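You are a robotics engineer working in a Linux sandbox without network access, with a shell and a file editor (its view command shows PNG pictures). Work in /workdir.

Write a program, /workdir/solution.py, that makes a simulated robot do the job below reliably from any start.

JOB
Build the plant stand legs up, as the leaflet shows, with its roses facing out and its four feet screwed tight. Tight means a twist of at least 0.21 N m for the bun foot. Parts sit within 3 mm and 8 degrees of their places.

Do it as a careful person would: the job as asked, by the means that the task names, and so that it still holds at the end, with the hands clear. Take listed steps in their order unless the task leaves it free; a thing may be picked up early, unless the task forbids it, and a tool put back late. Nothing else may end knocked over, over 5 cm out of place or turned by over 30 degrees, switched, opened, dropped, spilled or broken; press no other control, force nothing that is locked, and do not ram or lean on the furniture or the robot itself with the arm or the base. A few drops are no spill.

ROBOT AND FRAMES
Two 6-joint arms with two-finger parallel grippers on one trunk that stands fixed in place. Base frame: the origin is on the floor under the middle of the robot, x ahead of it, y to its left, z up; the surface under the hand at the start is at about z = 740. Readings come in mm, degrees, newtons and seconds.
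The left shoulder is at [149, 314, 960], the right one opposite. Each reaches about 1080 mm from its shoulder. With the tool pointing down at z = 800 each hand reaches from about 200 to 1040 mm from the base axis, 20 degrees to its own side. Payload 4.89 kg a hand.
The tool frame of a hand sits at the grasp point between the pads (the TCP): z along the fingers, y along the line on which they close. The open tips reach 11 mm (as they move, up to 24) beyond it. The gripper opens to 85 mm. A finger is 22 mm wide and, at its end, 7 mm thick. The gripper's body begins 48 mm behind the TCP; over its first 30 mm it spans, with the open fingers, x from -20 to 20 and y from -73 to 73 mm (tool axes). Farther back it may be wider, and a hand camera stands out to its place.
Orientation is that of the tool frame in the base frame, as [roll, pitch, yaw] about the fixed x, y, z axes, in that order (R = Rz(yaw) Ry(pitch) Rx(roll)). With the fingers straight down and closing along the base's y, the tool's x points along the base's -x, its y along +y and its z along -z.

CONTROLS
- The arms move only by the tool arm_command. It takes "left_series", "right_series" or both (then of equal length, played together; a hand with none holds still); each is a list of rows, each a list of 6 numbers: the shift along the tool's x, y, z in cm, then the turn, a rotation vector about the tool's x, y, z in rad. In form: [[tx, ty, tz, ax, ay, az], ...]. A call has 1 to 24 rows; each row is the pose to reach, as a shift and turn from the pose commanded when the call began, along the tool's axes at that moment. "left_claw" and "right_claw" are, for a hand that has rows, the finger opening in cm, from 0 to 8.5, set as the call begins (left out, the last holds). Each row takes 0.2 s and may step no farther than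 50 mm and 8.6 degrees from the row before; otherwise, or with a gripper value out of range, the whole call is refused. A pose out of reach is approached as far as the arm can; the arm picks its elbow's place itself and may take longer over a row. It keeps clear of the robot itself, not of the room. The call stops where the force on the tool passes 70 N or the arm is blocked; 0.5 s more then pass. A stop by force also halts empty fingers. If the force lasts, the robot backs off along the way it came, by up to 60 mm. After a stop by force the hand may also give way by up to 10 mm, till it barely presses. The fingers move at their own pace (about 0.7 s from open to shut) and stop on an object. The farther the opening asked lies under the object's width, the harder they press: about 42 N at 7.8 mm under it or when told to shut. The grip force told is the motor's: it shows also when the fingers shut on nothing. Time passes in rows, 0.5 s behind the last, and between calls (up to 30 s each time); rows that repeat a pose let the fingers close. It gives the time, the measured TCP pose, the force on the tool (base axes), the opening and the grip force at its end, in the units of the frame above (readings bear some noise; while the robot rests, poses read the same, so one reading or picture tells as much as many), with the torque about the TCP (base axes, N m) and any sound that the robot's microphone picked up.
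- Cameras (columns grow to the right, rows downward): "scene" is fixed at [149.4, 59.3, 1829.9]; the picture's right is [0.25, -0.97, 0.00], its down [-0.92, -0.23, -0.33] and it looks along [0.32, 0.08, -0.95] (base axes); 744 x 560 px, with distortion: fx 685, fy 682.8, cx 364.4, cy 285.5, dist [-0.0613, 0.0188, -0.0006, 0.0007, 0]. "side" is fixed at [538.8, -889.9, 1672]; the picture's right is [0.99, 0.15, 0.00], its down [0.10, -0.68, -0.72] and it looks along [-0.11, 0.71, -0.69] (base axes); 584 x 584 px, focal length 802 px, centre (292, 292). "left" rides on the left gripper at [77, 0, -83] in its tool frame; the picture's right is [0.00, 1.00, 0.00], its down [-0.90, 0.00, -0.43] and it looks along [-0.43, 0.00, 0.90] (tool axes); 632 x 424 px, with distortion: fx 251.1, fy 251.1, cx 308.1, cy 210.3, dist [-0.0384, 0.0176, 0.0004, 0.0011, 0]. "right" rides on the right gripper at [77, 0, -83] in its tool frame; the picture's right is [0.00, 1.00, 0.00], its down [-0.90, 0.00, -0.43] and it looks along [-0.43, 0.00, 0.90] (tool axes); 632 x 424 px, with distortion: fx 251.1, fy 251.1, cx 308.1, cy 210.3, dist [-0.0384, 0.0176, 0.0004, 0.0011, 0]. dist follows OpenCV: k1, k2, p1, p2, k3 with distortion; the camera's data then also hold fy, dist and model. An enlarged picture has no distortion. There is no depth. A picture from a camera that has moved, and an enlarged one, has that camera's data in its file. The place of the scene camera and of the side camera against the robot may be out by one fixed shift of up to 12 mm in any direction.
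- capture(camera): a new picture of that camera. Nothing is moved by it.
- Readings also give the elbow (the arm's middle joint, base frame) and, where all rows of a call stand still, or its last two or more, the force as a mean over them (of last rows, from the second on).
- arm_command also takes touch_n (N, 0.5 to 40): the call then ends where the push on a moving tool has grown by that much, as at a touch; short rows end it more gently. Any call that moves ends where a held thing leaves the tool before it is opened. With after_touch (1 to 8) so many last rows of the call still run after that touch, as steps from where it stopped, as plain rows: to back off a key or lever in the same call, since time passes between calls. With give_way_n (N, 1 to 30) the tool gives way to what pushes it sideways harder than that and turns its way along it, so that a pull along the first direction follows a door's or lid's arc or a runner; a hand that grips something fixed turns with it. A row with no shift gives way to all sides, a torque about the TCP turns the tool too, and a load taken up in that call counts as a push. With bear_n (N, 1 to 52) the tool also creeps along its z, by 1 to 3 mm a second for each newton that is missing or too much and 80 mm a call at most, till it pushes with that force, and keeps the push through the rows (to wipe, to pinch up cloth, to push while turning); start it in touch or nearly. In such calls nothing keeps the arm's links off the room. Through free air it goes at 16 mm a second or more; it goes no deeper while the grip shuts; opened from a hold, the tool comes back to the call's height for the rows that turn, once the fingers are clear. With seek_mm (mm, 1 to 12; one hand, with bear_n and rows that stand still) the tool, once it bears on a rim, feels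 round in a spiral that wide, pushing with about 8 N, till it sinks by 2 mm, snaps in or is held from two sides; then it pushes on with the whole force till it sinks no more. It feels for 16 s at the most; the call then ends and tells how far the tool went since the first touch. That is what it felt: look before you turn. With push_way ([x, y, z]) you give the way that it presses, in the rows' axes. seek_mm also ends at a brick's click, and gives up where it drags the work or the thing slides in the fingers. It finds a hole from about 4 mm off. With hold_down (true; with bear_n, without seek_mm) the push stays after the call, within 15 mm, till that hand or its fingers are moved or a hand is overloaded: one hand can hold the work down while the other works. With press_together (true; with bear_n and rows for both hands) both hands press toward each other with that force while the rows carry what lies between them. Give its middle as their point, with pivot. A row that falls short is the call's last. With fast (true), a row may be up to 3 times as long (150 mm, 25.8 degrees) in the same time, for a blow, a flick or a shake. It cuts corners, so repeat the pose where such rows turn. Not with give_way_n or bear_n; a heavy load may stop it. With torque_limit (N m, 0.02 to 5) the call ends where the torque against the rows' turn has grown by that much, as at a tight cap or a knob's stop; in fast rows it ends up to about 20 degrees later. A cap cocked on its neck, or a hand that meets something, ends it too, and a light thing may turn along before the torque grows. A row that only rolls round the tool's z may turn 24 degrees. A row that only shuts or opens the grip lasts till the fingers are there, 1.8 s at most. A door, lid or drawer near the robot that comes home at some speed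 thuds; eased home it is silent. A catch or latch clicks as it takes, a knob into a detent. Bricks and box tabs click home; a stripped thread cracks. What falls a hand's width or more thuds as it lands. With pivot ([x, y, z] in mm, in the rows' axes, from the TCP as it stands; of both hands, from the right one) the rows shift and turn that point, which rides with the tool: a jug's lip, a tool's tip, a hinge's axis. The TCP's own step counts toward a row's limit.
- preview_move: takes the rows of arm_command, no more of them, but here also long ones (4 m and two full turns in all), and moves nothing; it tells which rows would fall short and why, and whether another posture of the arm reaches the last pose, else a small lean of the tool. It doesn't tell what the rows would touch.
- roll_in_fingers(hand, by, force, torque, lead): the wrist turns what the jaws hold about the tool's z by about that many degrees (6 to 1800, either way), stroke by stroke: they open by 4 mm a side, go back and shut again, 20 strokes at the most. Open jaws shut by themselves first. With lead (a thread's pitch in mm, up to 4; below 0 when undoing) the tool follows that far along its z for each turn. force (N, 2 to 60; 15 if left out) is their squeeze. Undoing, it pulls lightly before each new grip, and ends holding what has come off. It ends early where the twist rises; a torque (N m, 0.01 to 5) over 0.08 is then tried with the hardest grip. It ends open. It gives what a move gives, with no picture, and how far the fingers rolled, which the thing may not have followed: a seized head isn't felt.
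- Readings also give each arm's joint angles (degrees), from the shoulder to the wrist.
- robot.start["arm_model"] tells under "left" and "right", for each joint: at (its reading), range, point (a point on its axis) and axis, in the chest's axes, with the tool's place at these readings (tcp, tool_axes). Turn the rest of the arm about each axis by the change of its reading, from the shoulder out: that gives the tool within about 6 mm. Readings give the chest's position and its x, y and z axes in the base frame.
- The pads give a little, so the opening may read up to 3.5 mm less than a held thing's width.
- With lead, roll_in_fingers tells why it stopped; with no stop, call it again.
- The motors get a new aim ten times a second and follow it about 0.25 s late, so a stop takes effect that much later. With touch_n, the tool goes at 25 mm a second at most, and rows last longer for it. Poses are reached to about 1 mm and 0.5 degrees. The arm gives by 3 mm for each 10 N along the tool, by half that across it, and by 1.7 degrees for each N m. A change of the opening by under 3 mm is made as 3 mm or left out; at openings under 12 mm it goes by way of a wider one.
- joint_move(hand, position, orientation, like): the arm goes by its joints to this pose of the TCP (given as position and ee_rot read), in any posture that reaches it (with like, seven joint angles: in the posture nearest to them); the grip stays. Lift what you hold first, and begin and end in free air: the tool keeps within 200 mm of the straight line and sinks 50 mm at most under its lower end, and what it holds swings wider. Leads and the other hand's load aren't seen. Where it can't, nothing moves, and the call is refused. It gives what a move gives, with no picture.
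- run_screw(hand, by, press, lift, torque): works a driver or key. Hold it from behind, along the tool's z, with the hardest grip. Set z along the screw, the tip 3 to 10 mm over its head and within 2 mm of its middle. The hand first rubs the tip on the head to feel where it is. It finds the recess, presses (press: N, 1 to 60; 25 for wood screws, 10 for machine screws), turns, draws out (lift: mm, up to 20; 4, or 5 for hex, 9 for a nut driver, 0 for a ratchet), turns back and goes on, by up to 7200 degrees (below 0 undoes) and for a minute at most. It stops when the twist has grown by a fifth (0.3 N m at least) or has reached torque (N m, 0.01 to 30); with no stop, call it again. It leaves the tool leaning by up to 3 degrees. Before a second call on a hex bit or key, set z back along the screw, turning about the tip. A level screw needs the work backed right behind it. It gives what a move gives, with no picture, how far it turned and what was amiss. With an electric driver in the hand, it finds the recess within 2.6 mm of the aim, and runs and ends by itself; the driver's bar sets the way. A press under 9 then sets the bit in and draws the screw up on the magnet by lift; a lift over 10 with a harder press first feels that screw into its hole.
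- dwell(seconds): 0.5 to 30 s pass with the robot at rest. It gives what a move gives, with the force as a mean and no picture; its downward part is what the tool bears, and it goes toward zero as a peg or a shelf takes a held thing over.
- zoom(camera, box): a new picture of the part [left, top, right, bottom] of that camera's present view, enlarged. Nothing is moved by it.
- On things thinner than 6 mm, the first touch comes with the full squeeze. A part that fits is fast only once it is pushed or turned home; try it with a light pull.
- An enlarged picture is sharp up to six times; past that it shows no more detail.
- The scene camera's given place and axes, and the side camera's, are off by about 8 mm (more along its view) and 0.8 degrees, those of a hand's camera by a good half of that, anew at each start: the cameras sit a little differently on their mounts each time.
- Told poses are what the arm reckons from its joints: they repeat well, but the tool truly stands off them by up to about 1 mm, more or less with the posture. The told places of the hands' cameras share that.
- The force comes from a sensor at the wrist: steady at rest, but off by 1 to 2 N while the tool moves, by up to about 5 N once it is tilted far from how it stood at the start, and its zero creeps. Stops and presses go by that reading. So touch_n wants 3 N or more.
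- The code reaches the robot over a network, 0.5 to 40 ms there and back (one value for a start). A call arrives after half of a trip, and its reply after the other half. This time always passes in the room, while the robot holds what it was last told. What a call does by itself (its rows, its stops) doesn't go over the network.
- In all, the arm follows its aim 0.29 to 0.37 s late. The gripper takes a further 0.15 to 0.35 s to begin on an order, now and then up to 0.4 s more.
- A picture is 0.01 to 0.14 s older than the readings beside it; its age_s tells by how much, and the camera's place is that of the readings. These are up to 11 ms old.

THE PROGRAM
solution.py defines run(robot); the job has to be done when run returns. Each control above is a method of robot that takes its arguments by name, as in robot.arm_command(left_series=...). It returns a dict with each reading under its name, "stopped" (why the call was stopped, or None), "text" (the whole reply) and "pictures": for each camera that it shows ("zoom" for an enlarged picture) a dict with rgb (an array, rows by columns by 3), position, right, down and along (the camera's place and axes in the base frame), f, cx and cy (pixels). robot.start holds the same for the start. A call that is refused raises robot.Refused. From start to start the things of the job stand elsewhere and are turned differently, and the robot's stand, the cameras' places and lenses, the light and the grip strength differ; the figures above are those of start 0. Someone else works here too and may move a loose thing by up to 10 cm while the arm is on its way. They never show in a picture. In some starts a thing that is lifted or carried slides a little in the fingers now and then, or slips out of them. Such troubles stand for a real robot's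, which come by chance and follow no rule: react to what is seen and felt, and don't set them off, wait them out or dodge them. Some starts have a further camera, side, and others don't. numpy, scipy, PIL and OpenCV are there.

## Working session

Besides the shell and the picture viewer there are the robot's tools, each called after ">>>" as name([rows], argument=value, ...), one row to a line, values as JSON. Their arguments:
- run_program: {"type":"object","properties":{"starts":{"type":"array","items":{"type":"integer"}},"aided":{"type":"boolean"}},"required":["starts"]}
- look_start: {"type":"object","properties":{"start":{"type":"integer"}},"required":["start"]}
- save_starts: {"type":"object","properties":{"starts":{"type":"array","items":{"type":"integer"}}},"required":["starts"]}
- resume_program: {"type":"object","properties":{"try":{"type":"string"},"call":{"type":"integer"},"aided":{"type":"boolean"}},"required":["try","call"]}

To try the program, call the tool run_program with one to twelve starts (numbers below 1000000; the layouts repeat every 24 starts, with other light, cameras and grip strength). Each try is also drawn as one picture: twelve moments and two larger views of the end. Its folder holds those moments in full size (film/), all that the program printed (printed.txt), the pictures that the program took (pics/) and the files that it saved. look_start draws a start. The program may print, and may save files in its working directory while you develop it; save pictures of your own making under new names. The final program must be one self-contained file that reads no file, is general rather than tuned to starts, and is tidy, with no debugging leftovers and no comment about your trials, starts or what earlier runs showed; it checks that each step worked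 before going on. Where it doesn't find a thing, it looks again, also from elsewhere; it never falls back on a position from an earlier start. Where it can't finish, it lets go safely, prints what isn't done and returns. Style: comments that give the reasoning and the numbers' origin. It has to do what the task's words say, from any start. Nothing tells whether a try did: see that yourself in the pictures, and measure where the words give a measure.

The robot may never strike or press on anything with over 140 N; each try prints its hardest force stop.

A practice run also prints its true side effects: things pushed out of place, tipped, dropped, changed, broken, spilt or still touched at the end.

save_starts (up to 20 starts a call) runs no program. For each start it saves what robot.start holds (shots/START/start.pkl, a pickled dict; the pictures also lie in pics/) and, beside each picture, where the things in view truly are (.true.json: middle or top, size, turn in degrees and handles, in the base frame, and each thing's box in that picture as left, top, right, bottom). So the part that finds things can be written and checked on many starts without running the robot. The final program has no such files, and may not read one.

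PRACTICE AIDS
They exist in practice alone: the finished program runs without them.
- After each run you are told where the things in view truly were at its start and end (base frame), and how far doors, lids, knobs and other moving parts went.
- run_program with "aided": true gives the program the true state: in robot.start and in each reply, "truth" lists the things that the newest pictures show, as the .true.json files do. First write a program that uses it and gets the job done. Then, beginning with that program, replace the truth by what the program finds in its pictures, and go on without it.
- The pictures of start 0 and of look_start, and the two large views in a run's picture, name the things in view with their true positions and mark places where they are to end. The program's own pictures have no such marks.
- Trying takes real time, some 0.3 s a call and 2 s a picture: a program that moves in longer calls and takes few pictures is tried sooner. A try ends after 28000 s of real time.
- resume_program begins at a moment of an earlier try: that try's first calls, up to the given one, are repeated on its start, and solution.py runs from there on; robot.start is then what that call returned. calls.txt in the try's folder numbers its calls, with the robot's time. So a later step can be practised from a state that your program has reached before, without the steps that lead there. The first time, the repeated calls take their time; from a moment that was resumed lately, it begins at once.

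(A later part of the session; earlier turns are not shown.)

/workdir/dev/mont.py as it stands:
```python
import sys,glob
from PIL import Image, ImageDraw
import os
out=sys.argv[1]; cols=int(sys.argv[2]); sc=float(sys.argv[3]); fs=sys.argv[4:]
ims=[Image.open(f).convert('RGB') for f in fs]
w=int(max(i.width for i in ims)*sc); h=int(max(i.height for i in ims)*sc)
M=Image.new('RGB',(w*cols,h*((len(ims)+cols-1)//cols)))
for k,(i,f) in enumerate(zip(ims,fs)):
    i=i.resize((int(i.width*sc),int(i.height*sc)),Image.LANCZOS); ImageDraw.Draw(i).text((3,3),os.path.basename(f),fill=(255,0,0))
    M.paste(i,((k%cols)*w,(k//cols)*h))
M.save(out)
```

```bash
cd /workdir; cat src/85_work.py src/70_site.py
```

```text
# ---------------------------------------------------------------- picking up and putting down

class Handler(Crew):
    """Grips parts, keeps track of how they sit in the fingers, and lets them go."""

    def go(self, hand, poses, **options):
        stopped = self.rig.play(hand, poses, **options)
        if stopped:
            raise Trouble(f"the {hand} hand stopped: {stopped}")

    def move(self, hand, goal, stride=25.0, **options):
        self.go(hand, straight(self.rig.aim[hand], goal, stride), **options)

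    def line_up(self, hand, goal):
        """Come down to a pose more exactly than one move does; gives the aim's offset, or None after a touch."""
        offset = np.eye(4)
        for attempt in range(4):
            if attempt:
                # The joints stick by up to a millimetre, so a small correction needs a fresh run-up.
                self.move(hand, raised(goal, 7) @ offset)
            if self.rig.glide(hand, goal @ offset, 5.0, touch_n=6):
                return None
            miss = inverse(self.rig.pose(hand)) @ goal
            sideways = norm((goal[:3, 3] - self.rig.pose(hand)[:3, 3])[:2])
            if sideways + apart(LEVEL, miss)[1] < 0.4:
                break
            offset = offset @ blend(LEVEL, miss, 0.8)
        return offset

    def pick(self, part, grip):
        """Look at a part from close by, grip it and lift it; gives False if the grip has to be planned anew."""
        rig, site, hand, hold = self.rig, self.site, grip.hand, grip.hold
        self.travel(hand, grip.way()[-1], hold.opening, grip.out[-1][2])
        view = self.look(hand, part.pose, part.shape.bounds, 22)
        freedom = spreads([2, 2, 1], [1, 1, 2]) if part.askew else lying_freedom(3, 3)
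        seen = examine(view, part.kind, part.pose, freedom, 6, site.screens(part))
        if seen.support < part.kind.least - 0.1 * part.askew:
            site.refute(part)
            raise Trouble(f"the {part.kind.name} is no longer where it was")
        change, offset, part.pose = seen.pose @ inverse(part.pose), seen.middle - part.middle, seen.pose
        if norm(offset) > 5 or apart(LEVEL, change)[1] > 8:
            return False
        # In a tight spot the hand keeps the direction that was found to be free.
        grip = Grip(hand, hold, (change if hold in HOLDS[part.kind] else shift(*offset)) @ grip.pose, grip.out)
        self.move(hand, grip.way()[-1])
        self.go(hand, grip.way(5.0)[-2::-1], touch_n=7)
        # The fingers draw the part into their middle and square with their pads.
        miss = inverse(rig.pose(hand)) @ grip.tool
        opening = rig.grip(hand, hold.shut)
        if not hold.least < opening < hold.width + 4:
            rig.grip(hand, hold.opening)
            raise Trouble(f"the fingers shut to {opening:.0f} mm on the {part.kind.name}")
        seated = shift(miss[0, 3], 0, miss[2, 3]) @ inverse(hold.tool)
        if hold in HOLDS[APRONS] and hold.width < APRON_HEIGHT:
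            # An apron's flat back lies on one pad, however far its beads or its rose push the other.
            seated = seated @ shift(y=opening / 2 - APRON.bounds[1, 1])
        site.loads[hand] = Load(part, hold, seated)
        part.times_gripped += 1
        self.go(hand, grip.way(8.0)[1:])
        self.sight_held(hand)
        return True

    def _look_at_held(self, hand, bounds=None, border=0.0):
        view = self.look(hand, None if bounds is None else self.rig.pose(hand) @ self.site.loads[hand].seated, bounds, border)
        view.cover_fingers(self.rig.opening(hand), 0.3)
        return view

    def sight_held(self, hand, closely=False):
        """Measure how the part sits in the fingers; gives whether it was found there."""
        load, tool = self.site.loads[hand], self.rig.pose(hand)
        part, shape, before = load.part, load.part.shape, tool @ load.seated
        end_on = part.kind in LONG and abs(before[:3, 0] @ unit(self.rig.lens(hand).eye - (tool @ PADS)[:3, 3])) > 0.85
        if load.hold not in HOLDS[part.kind] or end_on and not closely:
            # Such a picture would mislead more often than the part slides.
            return False
        views, others = [self._look_at_held(hand, shape.bounds, 14)], self.site.screens(part)
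        support, T = find_held(views[0], shape, before, others, range(-4, 29, 4), range(-21, 22, 7))
        if support < 0.75 and part.kind in LONG:
            # Held off its middle, a long part may have swung till it hangs straight down.
            lever = apply(inverse(PADS) @ load.seated, shape.middle)
            tips = np.sign(np.cross(lever, -tool[2, :3])[1]) * np.arange(0, 99, 7)
            swung = find_held(self._look_at_held(hand), shape, before, others, range(0, 29, 7), tips)
            support, T = swung if apart(before, swung[1])[1] > 15 else (support, T)
        if support < 0.5:
            return False
        if closely:
            T = refit_held(views, shape, T, others, 1.0, 1.0, 2.5)
            load.seated = inverse(tool) @ T
            # A long part fills the picture, so its two ends get enlarged ones of their own.
            for end in (0, 1) if part.kind in LONG else ():
                bounds = shape.bounds.copy()
                bounds[1 - end, 0] = 0.8 * bounds[end, 0]
                if views[0].clear(apply(T, corners(bounds))).any():
                    views.append(self._look_at_held(hand, bounds, 3))
            T = refit_held(views[1:] or views, shape, T, others, 1.0, 1.0, 1.5)
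        part.pose, load.seated = T, inverse(tool) @ T
        return True

    def check_hold(self, hand, found):
        """A part that has tipped, or a long one that has slid, is better set down and gripped anew."""
        load = self.site.loads[hand]
        limits = np.array((4.0, 4.0) if load.part.kind in LONG else (20.0, 8.0)) * (1 + load.part.times_gripped // 4)
        if not found or np.any(load.slip() > limits):
            raise BadHold(f"the {load.part.kind.name} has slid in the fingers")

    def let_go(self, hand):
        self.rig.grip(hand, self.site.loads.pop(hand).hold.opening)

    def way_down(self, grip):
        """Tool poses that take the held part from its first touch of the bench to lying as planned."""
        load, room = self.site.loads[grip.hand], self._room(grip.hand, NO_ARM)
        hull, pivot = load.part.shape.hull, (inverse(load.seated) @ PADS)[:3, 3]
        # The hand leans to undo a tip in the fingers, as far as there is room for that.
        for share in (1.0, 0.7, 0.4, 0.0):
            tool = blend(grip.tool, load.tool_for(grip.pose), share)
            tool = shift(*apply(grip.pose, pivot) - (tool @ PADS)[:3, 3]) @ tool
            if room.gap_along([tool, raised(tool, HOVER + 10)], hand_skin(load.hold.opening)) > -1:
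                break
        # The bench undoes the rest: the part rolls down about its lowest corner, turning between the pads.
        hanging = tool @ load.seated
        heel = hull[np.argmin(apply(hanging, hull)[:, 2] + 0.3 * apply(grip.pose, hull)[:, 2])]
        poses = [blend(hanging, grip.pose, share) for share in np.linspace(0, 1, int(apart(hanging, grip.pose)[1] / 2) + 1)]
        return [shift(*(T - grip.pose)[:3, :3] @ (pivot - heel)) @ tool for T in poses]

    def set_down(self, grip):
        """Put the held part on the bench."""
        rig, hand, part = self.rig, grip.hand, self.site.loads[grip.hand].part
        self.travel(hand, raised(self.way_down(grip)[0], HOVER), below=HOVER)
        self.sight_held(hand)
        way = self.way_down(grip)
        self.move(hand, raised(way[0], max(rig.aim[hand][2, 3] - way[0][2, 3], 15)))
        rig.glide(hand, raised(way[0], 6), 5.0, touch_n=7)
        if len(way) > 3:
            rig.glide(hand, raised(way[0], -3), 1.0, touch_n=4)
            miss = rig.pose(hand)[:3, 3] - way[0][:3, 3] - UP
            rig.play(hand, [shift(*share * miss) @ T for share, T in zip(np.linspace(1, 0, len(way)), way)], touch_n=15)
        rig.glide(hand, raised(way[-1], -3), 1.0, touch_n=4)
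        self.let_go(hand)
        part.pose, part.askew = grip.pose, False
        self.move(hand, raised(rig.aim[hand], HOVER), 18.0)
        view = self.look(hand, part.pose, part.shape.bounds, 22)
        if self.site.stands_still(view, part) is False:
            seen = examine(view, part.kind, part.pose, lying_freedom(6, 6), 14, self.site.screens(part))
            part.pose, part.lost = seen.pose, seen.support < part.kind.least + 0.1
            if part.lost:
                raise Trouble(f"the {part.kind.name} has not stayed where it was put")

    def put_back(self, hand):
        """Find the held part a roomy place on the bench, or else take it back to where it came from."""
        load, planner = self.site.loads[hand], Planner(self.rig, self.site)
        part = load.part
        plan = planner.set_down(part, [Grip(hand, load.hold, part.pose)], part.kind.rests_from(load.origin), lambda pose: 0.0)
        put = plan[2] if plan else planner.on_bench(hand, load.hold, part, load.origin)
        if not put:
            raise Trouble(f"there is no room to put the {part.kind.name} down")
        self.set_down(put)

    def rake(self, stroke):
        """Draw a part toward the robot with the held rail, put the rail down, and see where the part has got to."""
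        rig, site, hand = self.rig, self.site, stroke.hand
        rise = stroke.out[-1][2]
        self.travel(hand, stroke.way()[-1], below=rise)
        self.check_hold(hand, self.sight_held(hand))
        end = site.loads[hand].tool_for(stroke.pose)
        stroke.part.lost = True
        # The stroke ends with a step back, so that the rail doesn't tip the part as it rises.
        for offset in stroke.out[::-1] + [0 * UP, -8 * unit(stroke.pull), rise * UP - 8 * unit(stroke.pull)]:
            self.move(hand, shift(*offset) @ end, 5.0, touch_n=8)
        self.put_back(hand)
        site.forget_lost()
        self.survey(True)


# ---------------------------------------------------------------- what is known of the work place

class Load:
    """A part in a hand: its pose in the tool's frame, the hold it was taken with, and the pose it rested in."""

    def __init__(self, part, hold, seated):
        self.part, self.hold, self.origin = part, hold, part.pose
        self.seated = self.taken = seated

    def tool_for(self, pose):
        return pose @ inverse(self.seated)

    def slip(self):
        """How far the part has slid and tipped since it was gripped."""
        return apart(inverse(self.taken) @ PADS, inverse(self.seated) @ PADS)


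class Site:
    """The bench and the things on it, as last seen."""

    def __init__(self, bench, loads):
        self.bench, self.loads, self.things = bench, loads, []
        self.clutter = [(UNKNOWN, bench, 10.0)]
        # Until the scene camera is calibrated, its shift and turn can put the walls this far off.
        self.doubt = 30.0
        # The cells of the bench that the pictures of the last survey showed.
        self.seen = None
        # Things that were not there when a hand came for them.
        self.refuted = []
        # Where the parts that are missing were last known to be.
        self.lost_at = []
        # The (hand, hold, seat) of each try in which a part didn't go on.
        self.mishaps = []

    @property
    def stand(self):
        return self.of(TOP)[0]

    def of(self, kind):
        return [t for t in self.things if t.kind is kind]

    def loose(self, *kinds):
        return [t for t in self.things if t.kind in kinds and t.seat is None and t not in self.carried()]

    def carried(self):
        return [load.part for load in self.loads.values()]

    def built_in(self):
        return [t for t in self.things if t.seat is not None]

    def missing(self):
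        return {kind: kind.count - len(self.of(kind)) for kind in (PEGS, RACKS) + PARTS}

    def wanted(self):
        return [kind for kind in PARTS if self.missing()[kind]]

    def astray(self):
        """Loose parts that lie on the stand, or lean on something."""
        return [t for t in self.loose(*PARTS) if t.askew or self.on_stand(t.middle)]

    def refute(self, part):
        """Have a part looked for anew, and believe in it at this place only if it shows clearly."""
        part.lost = True
        self.refuted.append(part)

    def forget_lost(self):
        self.lost_at += [t.middle for t in self.things if t.lost]
        self.things = [t for t in self.things if not t.lost]

    def solids(self, *without):
        """Everything that the arms keep clear of, each with a margin for how well its place is known."""
        solids = [(BENCH, self.bench, 1.0), (WALLS, self.bench, 1.0 + self.doubt), (BEYOND, self.bench, 5.0), (TRUNK, LEVEL, 10.0)]
        for thing in self.things:
            if thing not in without and thing not in self.carried():
                solids.append(thing.solid(1.5 if thing.kind is TOP or thing.seat is not None else 2.5))
        return solids + self.clutter

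    def neighbours(self, part):
        return tuple(sorted((t for t in self.loose(*PARTS) if t is not part), key=lambda t: norm(t.middle - part.middle)))

    def on_stand(self, point):
        return np.abs(apply(inverse(self.stand.pose), point)[:2]).max() < 100

    def lift_needed(self, part, pose):
        """How far a part has to rise straight up: off a rod, off its peg or out of its rack."""
        rods = apply(self.stand.pose, [(x, y, z) for x, y, _ in RODS for z in np.arange(BOARD, ROD_TIP + 1, 4)])
        if part.shape.distance(apply(inverse(pose), rods)).min() < 1:
            return rods[:, 2].max() + 20 - apply(pose, part.shape.hull)[:, 2].min()
        return {LEGS: 24, APRONS: 12}.get(part.kind, 0)

    def screens(self, thing):
        return screens(self.things, thing.middle, thing)

    def move_stand(self, T):
        self.stand.pose = T
        for part in self.built_in():
            part.pose = T @ part.place

    def stands_still(self, view, thing):
        """Whether a view shows a thing where it was last seen; None where it shows too little of it."""
        others = self.screens(thing)
        points = apply(thing.pose, thing.shape.hull)
        if view.pixel(thing.middle) > 1.5 or np.mean(view.clear(points) & in_sight(view.eye, points, others)) < 0.6:
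            return None
        return fit([view], thing.shape, thing.pose, spreads([2, 2, 1], [0.3, 0.3, 2]), 3, others)[1] > 0.8 * thing.kind.least

    def take_in(self, view, tumbled):
        """Forget the things that have left their places, and find the missing ones; gives the view laid flat."""
        top = TopView(view, self.bench)
        if not self.of(SHEET):
            self.things.append(find_leaflet(top))
        for thing in self.loose(PEGS, RACKS, *PARTS):
            if self.stands_still(view, thing) is False:
                self.things.remove(thing)
        for thing in self.things:
            if thing not in self.carried():
                top.blank(thing)
        find_things(top, (PEGS, RACKS), self.things, self.missing())
        find_things(top, PARTS, self.things, self.missing(), tumbled, self.refuted)
        return top

    def take_in_askew(self, tops, centre):
        """Find the missing parts that several views of one place show, however they lie."""
        for kind in self.wanted():
            thing = find_askew(tops, kind, centre, self.things)
            if thing:
                thing.askew = True
                self.things.append(thing)
                for top in tops:
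                    top.blank(thing)

    def free_spots(self, part):
        """Frames on the bare bench with the room round them, the roomiest near the stand first."""
        cells = grid(np.arange(40, BENCH_DEPTH - 40, 15.0), np.arange(-KIT_WIDTH + 40, -40, 15.0)).reshape(-1, 3)
        index = np.int32((cells[:, :2] - TopView.ORIGIN) / TopView.CELL)
        cells = cells[self.seen[index[:, 0], index[:, 1]]]
        points = apply(self.bench, cells) + [0, 0, 4]
        # What rolls off the front edge is lost for good, so that edge counts as nearer than it is.
        room = np.minimum.reduce([0.6 * cells[:, 0]] + [shape.distance(apply(inverse(T), points))
                                                        for shape, T, _ in self.solids(part) if shape is not BENCH])
        merit = np.minimum(room, part.shape.radius + 55) - 0.06 * norm(points - self.stand.pose[:3, 3])
        spots = []
        for k in np.argsort(-merit):
            if room[k] > 32 and all(norm(points[k, :2] - T[:2, 3]) > 50 for T in spots):
                spots.append(self.bench @ shift(*cells[k]))
        return spots

    def has_room(self, part, T):
        """Whether a part at this pose is well on the bench and clear of everything else."""
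        points = apply(T, part.kind.skin)
        return apply(inverse(self.bench), points)[:, 0].min() > 15 and all(
            shape.distance(apply(inverse(U), points)).min() > 14 for shape, U, _ in self.solids(part) if shape is not BENCH)
```

```bash
cd /workdir; ls runs/041_start110/pics | grep png | sed -n '52,74p' | tr '\n' ' '; echo; cat dev/state.py dev/trace.py; sed -n '120,150p' runs/041_start110/calls.txt | tr '\n' ';'
```

```text
178_zoom.png 185_zoom.png 187_zoom.png 188_zoom.png 189_zoom.png 190_left.png 191_zoom.png 192_zoom.png 222_left.png 223_zoom.png 226_zoom.png 227_zoom.png 228_zoom.png 229_zoom.png 230_zoom.png 231_zoom.png 232_zoom.png 233_zoom.png 234_zoom.png 237_zoom.png 242_zoom.png 243_zoom.png 244_zoom.png 
import pickle as _pickle, io as _io
def _names():
    m={}
    for n,v in list(globals().items()):
        if not n.startswith('_') and (isinstance(v,(Kind,Shape)) or isinstance(v,type) and v.__module__==Kind.__module__): m[id(v)]=n
    for k,hs in HOLDS.items():
        for i,h in enumerate(hs): m[id(h)]='HOLDS[%s][%d]'%(m[id(k)],i)
    for i,st in enumerate(STEPS):
        for j,s in enumerate(st[1]): m[id(s)]='STEPS[%d][1][%d]'%(i,j)
    return m
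def _save(obj,name,robot=None):
    m=_names()
    class P(_pickle.Pickler):
        def persistent_id(s,o):
            if o is robot and o is not None: return 'ROBOT'
            if isinstance(o,np.ndarray) and o.ndim==3 and o.nbytes>300000: return 'np.zeros(%r,np.%s)'%(o.shape,o.dtype)
            return m.get(id(o))
    P(open(name,'wb')).dump(obj)
def _load(data,robot=None):
    class U(_pickle.Unpickler):
        def persistent_load(s,p): return robot if p=='ROBOT' else eval(p,globals())
    return U(_io.BytesIO(data)).load()
Site.mishaps=[]
import time as _time, traceback as _tb
np.set_printoptions(suppress=True,precision=1,linewidth=200)
_t0=_time.time(); _N=[0]
_LOG=open('log.txt','w')
def print(*a,**k): import builtins; builtins.print(*a,file=_LOG,flush=True)
def _log(*a): print('%4.0f c%d'%(_time.time()-_t0,_N[0]),*a,flush=True)
_call=Rig.call
def _c(self,control,**k):
    _N[0]+=1; r=_call(self,control,**k)
    if r.get('stopped') and 'as much as was asked' not in r['stopped']: _log('STOP',r['stopped'][:200])
    for l in r['text'].split('\n'):
        if 'leant' in l: _log('NOTE',l[:150])
        if 'sound' in l or 'heard' in l: _log('SOUND',l[:150])
    return r
Rig.call=_c
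_quiet=[0,0]
_vi=View.__init__
def _v(self,camera,picture,mounts): _vi(self,camera,picture,mounts); self.raw=picture
View.__init__=_v
_look=Rig.look
def _l(self,*a,**k):
    _N[0]+=1; v=_look(self,*a,**k); v.n=_N[0]; return v
Rig.look=_l
_z=Rig.mosaic
def _zz(self,*a,**k):
    z=Rig._zoom
    def cnt(s,*a): _N[0]+=1; return z(s,*a)
    Rig._zoom=cnt
    try: v=_z(self,*a,**k)
    finally: Rig._zoom=z
    v.n=_N[0]; _keep(v,'mosaic'); return v
Rig.mosaic=_zz
def _keep(v,tag,**k):
    raw={a:b for a,b in v.raw.items() if a!='rgb'}; raw['open']=np.packbits(v.open)
    _pickle.dump(dict(jpg=cv2.imencode('.jpg',v.raw['rgb'],[cv2.IMWRITE_JPEG_QUALITY,97,cv2.IMWRITE_JPEG_SAMPLING_FACTOR,cv2.IMWRITE_JPEG_SAMPLING_FACTOR_444])[1],raw=raw,camera=v.camera,mounts=dict(v.mounts),tool=getattr(v,'tool',None),**k),open('v%04d_%s.pkl'%(getattr(v,'n',0),tag),'wb'))
def _dump(b,*then): _save((b,_N[0],then),'state%04d.pkl'%_N[0],b.rig.robot)
def _wrap(cls,name,before=None,after=None):
    f=getattr(cls,name)
    def g(self,*a,**k):
        x=before(self,*a,**k) if before else None
        r=f(self,*a,**k)
        if after: after(self,x,r,*a,**k)
        return r
    setattr(cls,name,g)
_ti=Trouble.__init__
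Trouble.__init__=lambda s,*a:(_ti(s,*a),_log('TROUBLE',*a))[0]
def _tw(T): t=to_twist(T); return np.r_[t[:3],np.degrees(t[3:])]
def _lean(h): return round(np.degrees(np.arctan2(-h.tool[2,0],-h.tool[2,2])))
_wrap(Crew,'calibrate',before=lambda s:_quiet.__setitem__(0,1),after=lambda s,x,r:_quiet.__setitem__(0,0) or _log('calibrated',*[_tw(m) for c,m in s.rig.mounts.items()],'stand',s.site.stand.pose[:3,3],round(heading(s.site.stand.pose[:3,0]),2)))
_wrap(Crew,'survey',after=lambda s,x,r,*a:_log('survey missing',{k.name:n for k,n in s.site.missing().items() if n},'clutter',len(s.site.clutter),*['%s%s'%(k.name.split()[-1][:3],[int(100*t.support) for t in s.site.loose(k)]) for k in (TOP,SHEET,PEGS,RACKS)+PARTS]))
_wrap(Builder,'advance',before=lambda s,*a:_dump(s))
_wrap(Builder,'recover',before=lambda s,*a:_dump(s,'recover',*a))
_wrap(Builder,'put_on',before=lambda s,*a:_dump(s,'put_on',*a))
_wrap(Builder,'pick',before=lambda s,p,g:_log('PICK',p.kind.name,p.middle.round(),g.hand,'lean',_lean(g.hold),'z %.0f'%(g.hold.tool@[0,0,tip_reach(g.hold.width),1])[2],'cost %.1f'%g.cost))
_wrap(Builder,'aiming_pose',after=lambda s,x,r,h,seat,hover:_log('   aim',(r-hover)[:3,3]@hover[:3,:3],'open %.1f'%s.rig.opening(h)))
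def _ask(s,tops,centre):
    for t in tops: _keep(t.view,'search')
    _pickle.dump(dict(views=[t.view.n for t in tops],centre=centre,truth=_TR[0],bench=s.bench,wanted=[k.name for k in s.wanted()],things=[(t.kind.name,t.pose) for t in s.things]),open('ask%04d.pkl'%_N[0],'wb'))
    _quiet[1]=1; return list(s.things)
def _ask2(s,x,r,tops,centre):
    _quiet[1]=0
    _log('NOTE askew at',centre.round(),len(tops),[(t.kind.name,round(t.support,2),t.middle.round(),round(np.degrees(np.arccos(t.pose[2,2]))),*([(_true(t)['centre']-t.middle).round(),_true(t)['tilt']] if _true(t) else [])) for t in s.things if t not in x])
_wrap(Site,'take_in_askew',before=_ask,after=_ask2)
_wrap(Builder,'set_down',before=lambda s,g:_log('set down at',g.pose[:3,3].round()))
_wrap(Builder,'rake',before=lambda s,g:_log('NOTE rake',g.part.kind.name,g.part.middle.round(),np.round(g.style)))
_wrap(Builder,'way_down',after=lambda s,x,r,g:len(r)>1 and _log('NOTE arc of',len(r)))
_wrap(Builder,'feel_top',after=lambda s,x,r,*a:_log('   proud %.1f'%r))
_wrap(Rig,'bear_down',before=lambda s,h,*a,**k:s.pose(h)[2,3],after=lambda s,x,r,h,f,*a,**k:_log('NOTE bear',f,k,'sank %.1f'%(x-s.pose(h)[2,3]),s.force(h)))
_TQ=[]
_wrap(Rig,'torque',after=lambda s,x,r,h:_TQ.append(r@s.pose(h)[:3,:3]))
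def _so(s,x,r,h,pose,mouth,feel):
    l=s.site.loads[h]; _log('   mouth',r,'%.1f'%((s.rig.pose(h)@l.seated)[2,3]-pose[2,3]-mouth),s.rig.force(h),100*(_TQ[1]-_TQ[0]) if len(_TQ)==2 else ''); _TQ.clear()
_wrap(Builder,'start_on',after=_so)
_wrap(Builder,'lower',after=lambda s,x,r,h,pose,e:_log('   down',e,'%.1f'%((s.rig.pose(h)@s.site.loads[h].seated)[2,3]-pose[2,3]-e),s.rig.force(h)))
_TR=[None]
def _true(p):
    c=[t for t in _TR[0] or () if p.kind.name.split()[-1] in t['name']]
    return min([t for t in c if norm(t['centre']-p.middle)<70],key=lambda t:norm(t['centre']-p.middle),default=None)
def _sh(s,x,r,h,closely=False):
    l=s.site.loads[h]; p=l.part; tool=s.rig.pose(h); t=_true(p); tl=lambda T:round(np.degrees(np.arccos(min(abs(T[2,2]),1))),1)
    mid=lambda T:apply(T,p.shape.middle*[1,1,1])
    _log('   sight',r,'C'*closely,'slip %.1f %.1f'%l.slip(),*(['| true-taken',apply(inverse(tool),t['centre'])-mid(l.taken),'true-est',apply(inverse(tool),t['centre'])-mid(l.seated),'tilt true',t['tilt'],'est',tl(tool@l.seated),'taken',tl(tool@l.taken)] if t else []))
_wrap(Builder,'sight_held',after=_sh)
class _Proxy:
    def __init__(s,r): s.r=r
    def __getattr__(s,n):
        f=getattr(s.r,n)
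        if n not in ('zoom','capture'): return f
        def g(**k): r=f(**k); _TR[0]=r.get('truth'); _TR[0]=_TR[0].get('things') if isinstance(_TR[0],dict) else _TR[0]; return r
        return g
_fit=fit
def _name(shape): return next((n for n,v in globals().items() if v is shape),'?')
def fit(views,shape,T,*a,**k):
    r=_fit(views,shape,T,*a,**k)
    if views[0].camera!='scene':
        name=_name(shape); F=shift(*apply(T,shape.middle))
        if not _quiet[0] and _quiet[-1]==0: _log('   fit',name,'%.2f'%r[1],_tw(inverse(F)@r[0]@inverse(T)@F))
        for v in views*(_quiet[-1]==0): _keep(v,name,T0=T,T=r[0],args=a[:2],others=[(_name(o[0]),o[1],o[2]) for o in (a[2] if len(a)>2 else k.get('others',()))],frame=a[3] if len(a)>3 else k.get('frame'))
    return r
_fh=find_held
def find_held(view,shape,T,others,*a):
    _quiet[1]=1
    try: r=_fh(view,shape,T,others,*a)
    finally: _quiet[1]=0
    pads=view.tool@PADS; _log('   held %.2f'%r[0],_tw(inverse(pads)@r[1]@inverse(T)@pads)[[0,1,2,4]])
    _keep(view,_name(shape)+'.h',truth=_TR[0],T0=T,T=r[1],others=[(_name(o[0]),o[1],o[2]) for o in others])
    return r
_run=run
def run(robot):
    robot=_Proxy(robot)
    try:
        if _RESUME:
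            import base64,zlib
            b,_N[0],then=_load(zlib.decompress(base64.b64decode(_RESUME)),robot)
            if _HOOK: globals().update(b=b,then=then); exec(_HOOK,globals())
            else:
                if then: getattr(b,then[0])(*then[1:])
                b.build(); b.stand_down()
        else: _run(robot)
    except Exception: print(_tb.format_exc()[-1500:])
    _log('end cpu %.0f'%_time.process_time())
120 189.6 s zoom;121 194.3 s arm_command;122 194.3 s zoom;123 195.2 s arm_command;124 198.2 s arm_command;125 199.4 s arm_command;126 200.2 s arm_command;127 202.4 s arm_command;128 202.4 s zoom;129 206.8 s arm_command;130 206.8 s zoom;131 207.8 s capture;132 207.9 s zoom;133 209.2 s arm_command;134 211.4 s arm_command;135 212.2 s arm_command;136 213.2 s arm_command;137 214.1 s arm_command;138 215.1 s arm_command;139 215.9 s arm_command;140 216.9 s arm_command;141 219.3 s arm_command;142 224.1 s arm_command;143 225.9 s arm_command;144 227.1 s arm_command;145 228.3 s arm_command;146 229.2 s arm_command;147 231.6 s arm_command;148 231.6 s capture;149 231.7 s zoom;150 236.8 s arm_command;
```

```bash
cd /workdir; P=runs/041_start110/pics; python3 dev/mont.py pics/m.png 3 0.7 $P/187_zoom.png $P/190_left.png $P/222_left.png $P/223_zoom.png $P/237_zoom.png $P/253_zoom.png; cat src/30_vision.py
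```

```text
# ---------------------------------------------------------------- pictures and edge fitting

class View:
    """A picture with its camera. `mounts` holds each camera's measured offset from its told place."""

    def __init__(self, camera, picture, mounts):
        self.camera, self.mounts = camera, mounts
        self.rgb = cv2.GaussianBlur(picture["rgb"].astype(np.float32), (0, 0), 0.8)
        self.open = picture.get("open", np.ones(self.rgb.shape[:2], np.uint8))
        self.focal = np.array([picture["f"], picture.get("fy", picture["f"])])
        # Picture coordinates count from the first pixel's corner, array indices from its middle.
        self.centre = np.array([picture["cx"], picture["cy"]]) - 0.5
        self.lens = picture.get("dist")
        self.told = shift(*picture["position"])
        axes = np.c_[picture["right"], picture["down"], picture["along"]]
        self.told[:3, :3] = Rotation.from_matrix(axes).as_matrix()
        self.slack = np.eye(4)

    @property
    def pose(self):
        return self.told @ self.mounts[self.camera] @ self.slack

    @property
    def eye(self):
        return self.pose[:3, 3]

    def project(self, points):
        q = apply(inverse(self.pose), points)
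        xy = q[..., :2] / np.maximum(q[..., 2:], 1.0)
        if self.lens is not None:
            k1, k2, p1, p2, k3 = self.lens
            x, y = np.clip(xy[..., 0], -3, 3), np.clip(xy[..., 1], -3, 3)
            r = x * x + y * y
            gain = 1 + r * (k1 + r * (k2 + r * k3))
            xy = np.stack([x * gain + 2 * p1 * x * y + p2 * (r + 2 * x * x),
                           y * gain + p1 * (r + 2 * y * y) + 2 * p2 * x * y], -1)
        return xy * self.focal + self.centre

    def shows(self, points, border=3):
        uv = self.project(points)
        return np.all((uv >= border) & (uv < np.array(self.rgb.shape[1::-1]) - 1 - border), -1)

    def clear(self, points):
        """Which points are in the picture and not behind the robot."""
        uv = np.clip(np.rint(self.project(points)), 0, np.array(self.open.shape[::-1]) - 1).astype(int)
        return self.shows(points) & (self.open[uv[..., 1], uv[..., 0]] > 0)

    def cover(self, points):
        """Mark the outline round these points as hidden by the robot."""
        points = points[apply(inverse(self.pose), points)[:, 2] > 10]
        if len(points) > 2:
            cv2.fillConvexPoly(self.open, cv2.convexHull(np.rint(self.project(points)).astype(np.int32)), 0)

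    def cover_fingers(self, opening, margin):
        """For a hand's camera: mark its own fingers, and nothing else, as in the way."""
        self.open[:] = 1
        for b in finger_boxes(opening):
            self.cover(apply(self.tool, corners(b + [[-margin], [margin]])))

    def colours(self, points):
        """Colours at a two-dimensional array of points."""
        uv = self.project(points).astype(np.float32)
        return cv2.remap(self.rgb, uv[..., 0], uv[..., 1], cv2.INTER_LINEAR, borderMode=cv2.BORDER_REPLICATE)

    def pixel(self, points):
        """Size of a pixel at these points."""
        return apply(inverse(self.pose), points)[..., 2] / self.focal[0]


def in_sight(eye, points, solids):
    """Which points no solid (shape, pose, margin) hides from the eye."""
    rays, depth = unit(eye - points), norm(eye - points)
    free = np.ones(len(points), bool)
    for shape, T, margin in solids:
        offset = apply(T, shape.middle) - points
        along = np.sum(offset * rays, 1)
        reach = shape.radius + max(margin, 0)
        near = free & (norm(offset - along[:, None] * rays) < reach) & (along > -reach)
        if not near.any():
            continue
        # March from where each ray enters the shape's bounding box, in strides that cannot skip a rod.
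        U = inverse(T)
        p, d = apply(U, points[near]), rays[near] @ U[:3, :3].T
        grown = shape.bounds + max(margin, 0) * np.array([[-1], [1]])
        t = (grown[:, None] - p) / np.where(np.abs(d) < 1e-9, 1e-9, d)
        first, last = np.maximum(t.min(0).max(1), 0), np.minimum(t.max(0).min(1), depth[near] - 15)
        cut = last > first
        if cut.any():
            first, last = first[cut, None], last[cut, None]
            steps = first + (last - first) * np.linspace(0, 1, int((last - first).max() / 3) + 4)
            blocked = shape.distance(p[cut, None] + steps[..., None] * d[cut, None]).min(1) < margin
            free[np.flatnonzero(near)[cut][blocked]] = False
    return free


class Edges:
    """The lines of a shape that a view should show, and the picture's contrast across each of them."""

    def __init__(self, view, shape, T, reach, others=()):
        points, tangents = shape.lines(apply(inverse(T), view.eye))
        points, tangents = apply(T, points), tangents @ T[:3, :3].T
        keep = view.clear(points)
        keep[keep] = in_sight(view.eye, points[keep], [(shape, T, -0.35), *others])
        across = np.cross(tangents, unit(view.eye - points))
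        keep &= norm(across) > 0.25
        self.points, self.across, tangents = points[keep], unit(across[keep]), tangents[keep]
        self.pixel = view.pixel(self.points)
        if len(self.points) < 8:
            self.points, self.across, self.pixel = self.points[:0], self.across[:0], self.pixel[:0]
            self.offsets, self.contrast = np.linspace(-1, 1, 5), np.zeros((0, 5))
            return
        pixel = np.median(self.pixel)
        reach = max(reach, 3 * pixel)
        stride = max(pixel / 2, reach / 40)
        self.offsets = np.arange(-int(reach / stride) - 2, int(reach / stride) + 3) * stride
        # Contrast is taken over about two pixels, and averaged along the line against the grain.
        gap = max(1, int(round(pixel / stride)))
        samples = self.points[:, None] + self.offsets[:, None] * self.across[:, None]
        slide = tangents[:, None] * min(1.5 * pixel, 0.7)
        colour = sum(view.colours(samples + k * slide) for k in (-1, 0, 1)) / 3
        self.contrast = np.zeros(samples.shape[:2])
        self.contrast[:, gap:-gap] = norm(colour[:, 2 * gap:] - colour[:, :-2 * gap]) / np.sqrt(3)

    def nearest(self, spread):
        """Offset of the likeliest edge at each point, and how clear it is (0 where there is none)."""
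        c = self.contrast
        peak = np.zeros(c.shape, bool)
        # Under 5 grey levels a step is no more than the cameras' grain.
        peak[:, 1:-1] = (c[:, 1:-1] >= c[:, :-2]) & (c[:, 1:-1] > c[:, 2:]) & (c[:, 1:-1] > 5) & (c[:, :-2] * c[:, 2:] > 0)
        spread = np.maximum(spread, 1.2 * self.pixel)[:, None]
        merit = peak * np.sqrt(c) * np.exp(-0.5 * (self.offsets / spread) ** 2)
        rows, k = np.arange(len(c)), np.clip(merit.argmax(1), 1, c.shape[1] - 2)
        low, mid, high = c[rows, k - 1], c[rows, k], c[rows, k + 1]
        fine = np.clip((low - high) / np.minimum(2 * (low - 2 * mid + high), -1e-6), -0.5, 0.5)
        offset = self.offsets[k] + fine * (self.offsets[1] - self.offsets[0])
        return offset, (merit[rows, k] > 0.02) * np.minimum(mid / 20, 1)

    def slopes(self, frame):
        """How far each edge moves across itself for a twist of the shape in that frame."""
        U = inverse(frame)
        across = self.across @ U[:3, :3].T
        return np.c_[across, np.cross(apply(U, self.points), across)]

    def equations(self, spread):
        """Offsets and their weights; edges far beyond the spread are taken for something else's."""
        offset, clear = self.nearest(spread)
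        noise = np.hypot(0.12, 0.3 * self.pixel)
        return offset, clear / noise ** 2 / (1 + (offset / np.maximum(0.6 * spread, noise)) ** 2) ** 2

    def matches(self):
        """How well the picture shows each point's line where it should be, from 0 to 1."""
        offset, clear = self.nearest(0.4)
        return (np.abs(offset) < np.maximum(0.55, 0.8 * self.pixel)) * np.sqrt(clear)

    def support(self):
        return float(np.mean(self.matches())) if len(self.points) else 0.0

    def lengths(self, view):
        """How many pixels of line the picture should show, and how many it does."""
        uv = view.project(self.points)
        spacing = (norm(uv[:, None] - uv) + 40 * np.eye(len(uv))).min(1, initial=40)
        return spacing.sum(), spacing @ self.matches()


def spreads(mm, degrees):
    return np.maximum(np.r_[mm, np.radians(degrees)], 1e-6)


def fit(views, shape, T, freedom, reach, others=(), frame=None):
    """Move a shape from pose T onto its edges in the views; gives the pose and its support.

    `freedom` says how far it may have shifted and turned, along the axes of `frame` (by default the
    base's axes at the shape's middle); `reach` is how far from T its edges are looked for.
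    """
    frame = shift(*apply(T, shape.middle)) if frame is None else frame
    twist = np.zeros(6)

    def moved():
        return frame @ from_twist(twist) @ inverse(frame) @ T

    if reach > 2:
        twist = _best_jump([Edges(v, shape, T, 1.6 * reach, others) for v in views], frame, freedom, reach)
    for spread in [s for s in (4.0, 3.0, 2.2) if s < reach / 3] + [1.5, 1.0, 0.6, 0.4, 0.3]:
        normal, pull = np.diag(freedom ** -2), -twist / freedom ** 2
        for view in views:
            edges = Edges(view, shape, moved(), 2.5 * spread, others)
            offset, weight = edges.equations(spread)
            slopes = edges.slopes(shift(*frame[:3, :3] @ twist[:3]) @ frame)
            # Neighbouring points err alike, so a view counts as some 30 separate readings.
            weight = weight * min(1, 30 / max(len(weight), 1))
            normal += slopes.T @ (slopes * weight[:, None])
            pull += slopes.T @ (offset * weight)
        twist = twist + np.linalg.solve(normal, pull)
    edges = [Edges(v, shape, moved(), 1.2, others) for v in views]
    count = sum(len(e.points) for e in edges)
    return moved(), sum(e.support() * len(e.points) for e in edges) / max(count, 20)


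def _best_jump(edge_sets, frame, freedom, reach):
    """Try a grid of twists over the three freest directions; gives the one that meets most edges."""
    edge_sets = [e for e in edge_sets if len(e.points)]
    if not edge_sets:
        return np.zeros(6)
    slopes = [e.slopes(frame) for e in edge_sets]
    lever = np.maximum(np.percentile(np.abs(np.vstack(slopes)), 90, 0), 1e-3)
    span = np.minimum(2.5 * freedom * lever, reach)
    axes = [np.zeros(1)] * 6
    for k in np.argsort(-span)[:3]:
        n = min(int(span[k] / 0.7), 8)
        axes[k] = np.linspace(-1, 1, 2 * n + 1) * (n > 0) * span[k] / lever[k]
    twists = np.stack(np.meshgrid(*axes, indexing="ij"), -1).reshape(-1, 6)
    merit = np.zeros(len(twists))
    for edges, slope in zip(edge_sets, slopes):
        stride = edges.offsets[1] - edges.offsets[0]
        strength = np.sqrt(np.clip(edges.contrast - 4, 0, 40)).astype(np.float32)
        width = 2 * int(max(0.35, reach / 20) / stride) + 1
        strength = cv2.dilate(strength, np.ones((1, width), np.uint8))
        rows = np.arange(0, len(slope), 1 + len(slope) // 250)
        at = np.rint((twists @ slope[rows].T - edges.offsets[0]) / stride).astype(int)
        merit += strength[rows, np.clip(at, 0, strength.shape[1] - 1)].mean(1) * len(slope)
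    return twists[np.argmax(merit * (1 - 0.01 * np.sum((twists / freedom) ** 2, 1)))]


def adjust_mounts(views, things, mounts, doubts, table):
    """Refine the cameras' mounts, the things' places and the table's height together; gives that height.

    `things` are (shape, pose) lists that are changed in place; `doubts` maps each camera to be
    refined to how far off its mount may be.
    """
    cameras = list(doubts)
    first_view = 6 * len(cameras)
    first_thing = first_view + 6 * len(views)
    # The arm stands off its told pose by up to 1 mm, which differs from view to view.
    view_doubts = [spreads([0.3] * 3, [0.03] * 3) if v.camera in HANDS else np.full(6, 1e-6) for v in views]
    doubt = np.concatenate([doubts[c] for c in cameras] + view_doubts + [[20, 20, 0.2]] * len(things) + [[1.0]])
    total = np.zeros(len(doubt))
    total[first_view:first_thing] = np.concatenate([to_twist(view.slack) for view in views])
    for spread in (2.0, 1.2, 0.7, 0.4, 0.3):
        normal, pull = np.diag(doubt ** -2), -total / doubt ** 2
        for (i, view), (j, (shape, T)) in itertools.product(enumerate(views), enumerate(things)):
            others = [(s, U, 0.5) for k, (s, U) in enumerate(things) if k != j]
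            edges = Edges(view, shape, T, 2.5 * spread, others)
            offset, weight = edges.equations(spread)
            slopes = np.zeros((len(offset), len(doubt)))
            own = edges.slopes(shift(*T[:3, 3]))
            slopes[:, first_thing + 3 * j:first_thing + 3 * j + 3], slopes[:, -1] = own[:, [0, 1, 5]], own[:, 2]
            slopes[:, first_view + 6 * i:first_view + 6 * i + 6] = -edges.slopes(view.pose)
            if view.camera in cameras:
                k = 6 * cameras.index(view.camera)
                slopes[:, k:k + 6] = -edges.slopes(view.pose)
            normal += slopes.T @ (slopes * weight[:, None]) / 5
            pull += slopes.T @ (offset * weight) / 5
        step = np.linalg.solve(normal, pull)
        total += step
        for k, camera in enumerate(cameras):
            mounts[camera] = mounts[camera] @ from_twist(step[6 * k:6 * k + 6])
        for i, view in enumerate(views):
            view.slack = view.slack @ from_twist(step[first_view + 6 * i:first_view + 6 * i + 6])
        for j, thing in enumerate(things):
            x, y, yaw = step[first_thing + 3 * j:first_thing + 3 * j + 3]
            at = thing[1][:3, 3]
            thing[1] = shift(*(at + [x, y, step[-1]])) @ turn("z", np.degrees(yaw)) @ shift(*-at) @ thing[1]
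    return table + total[-1]
```

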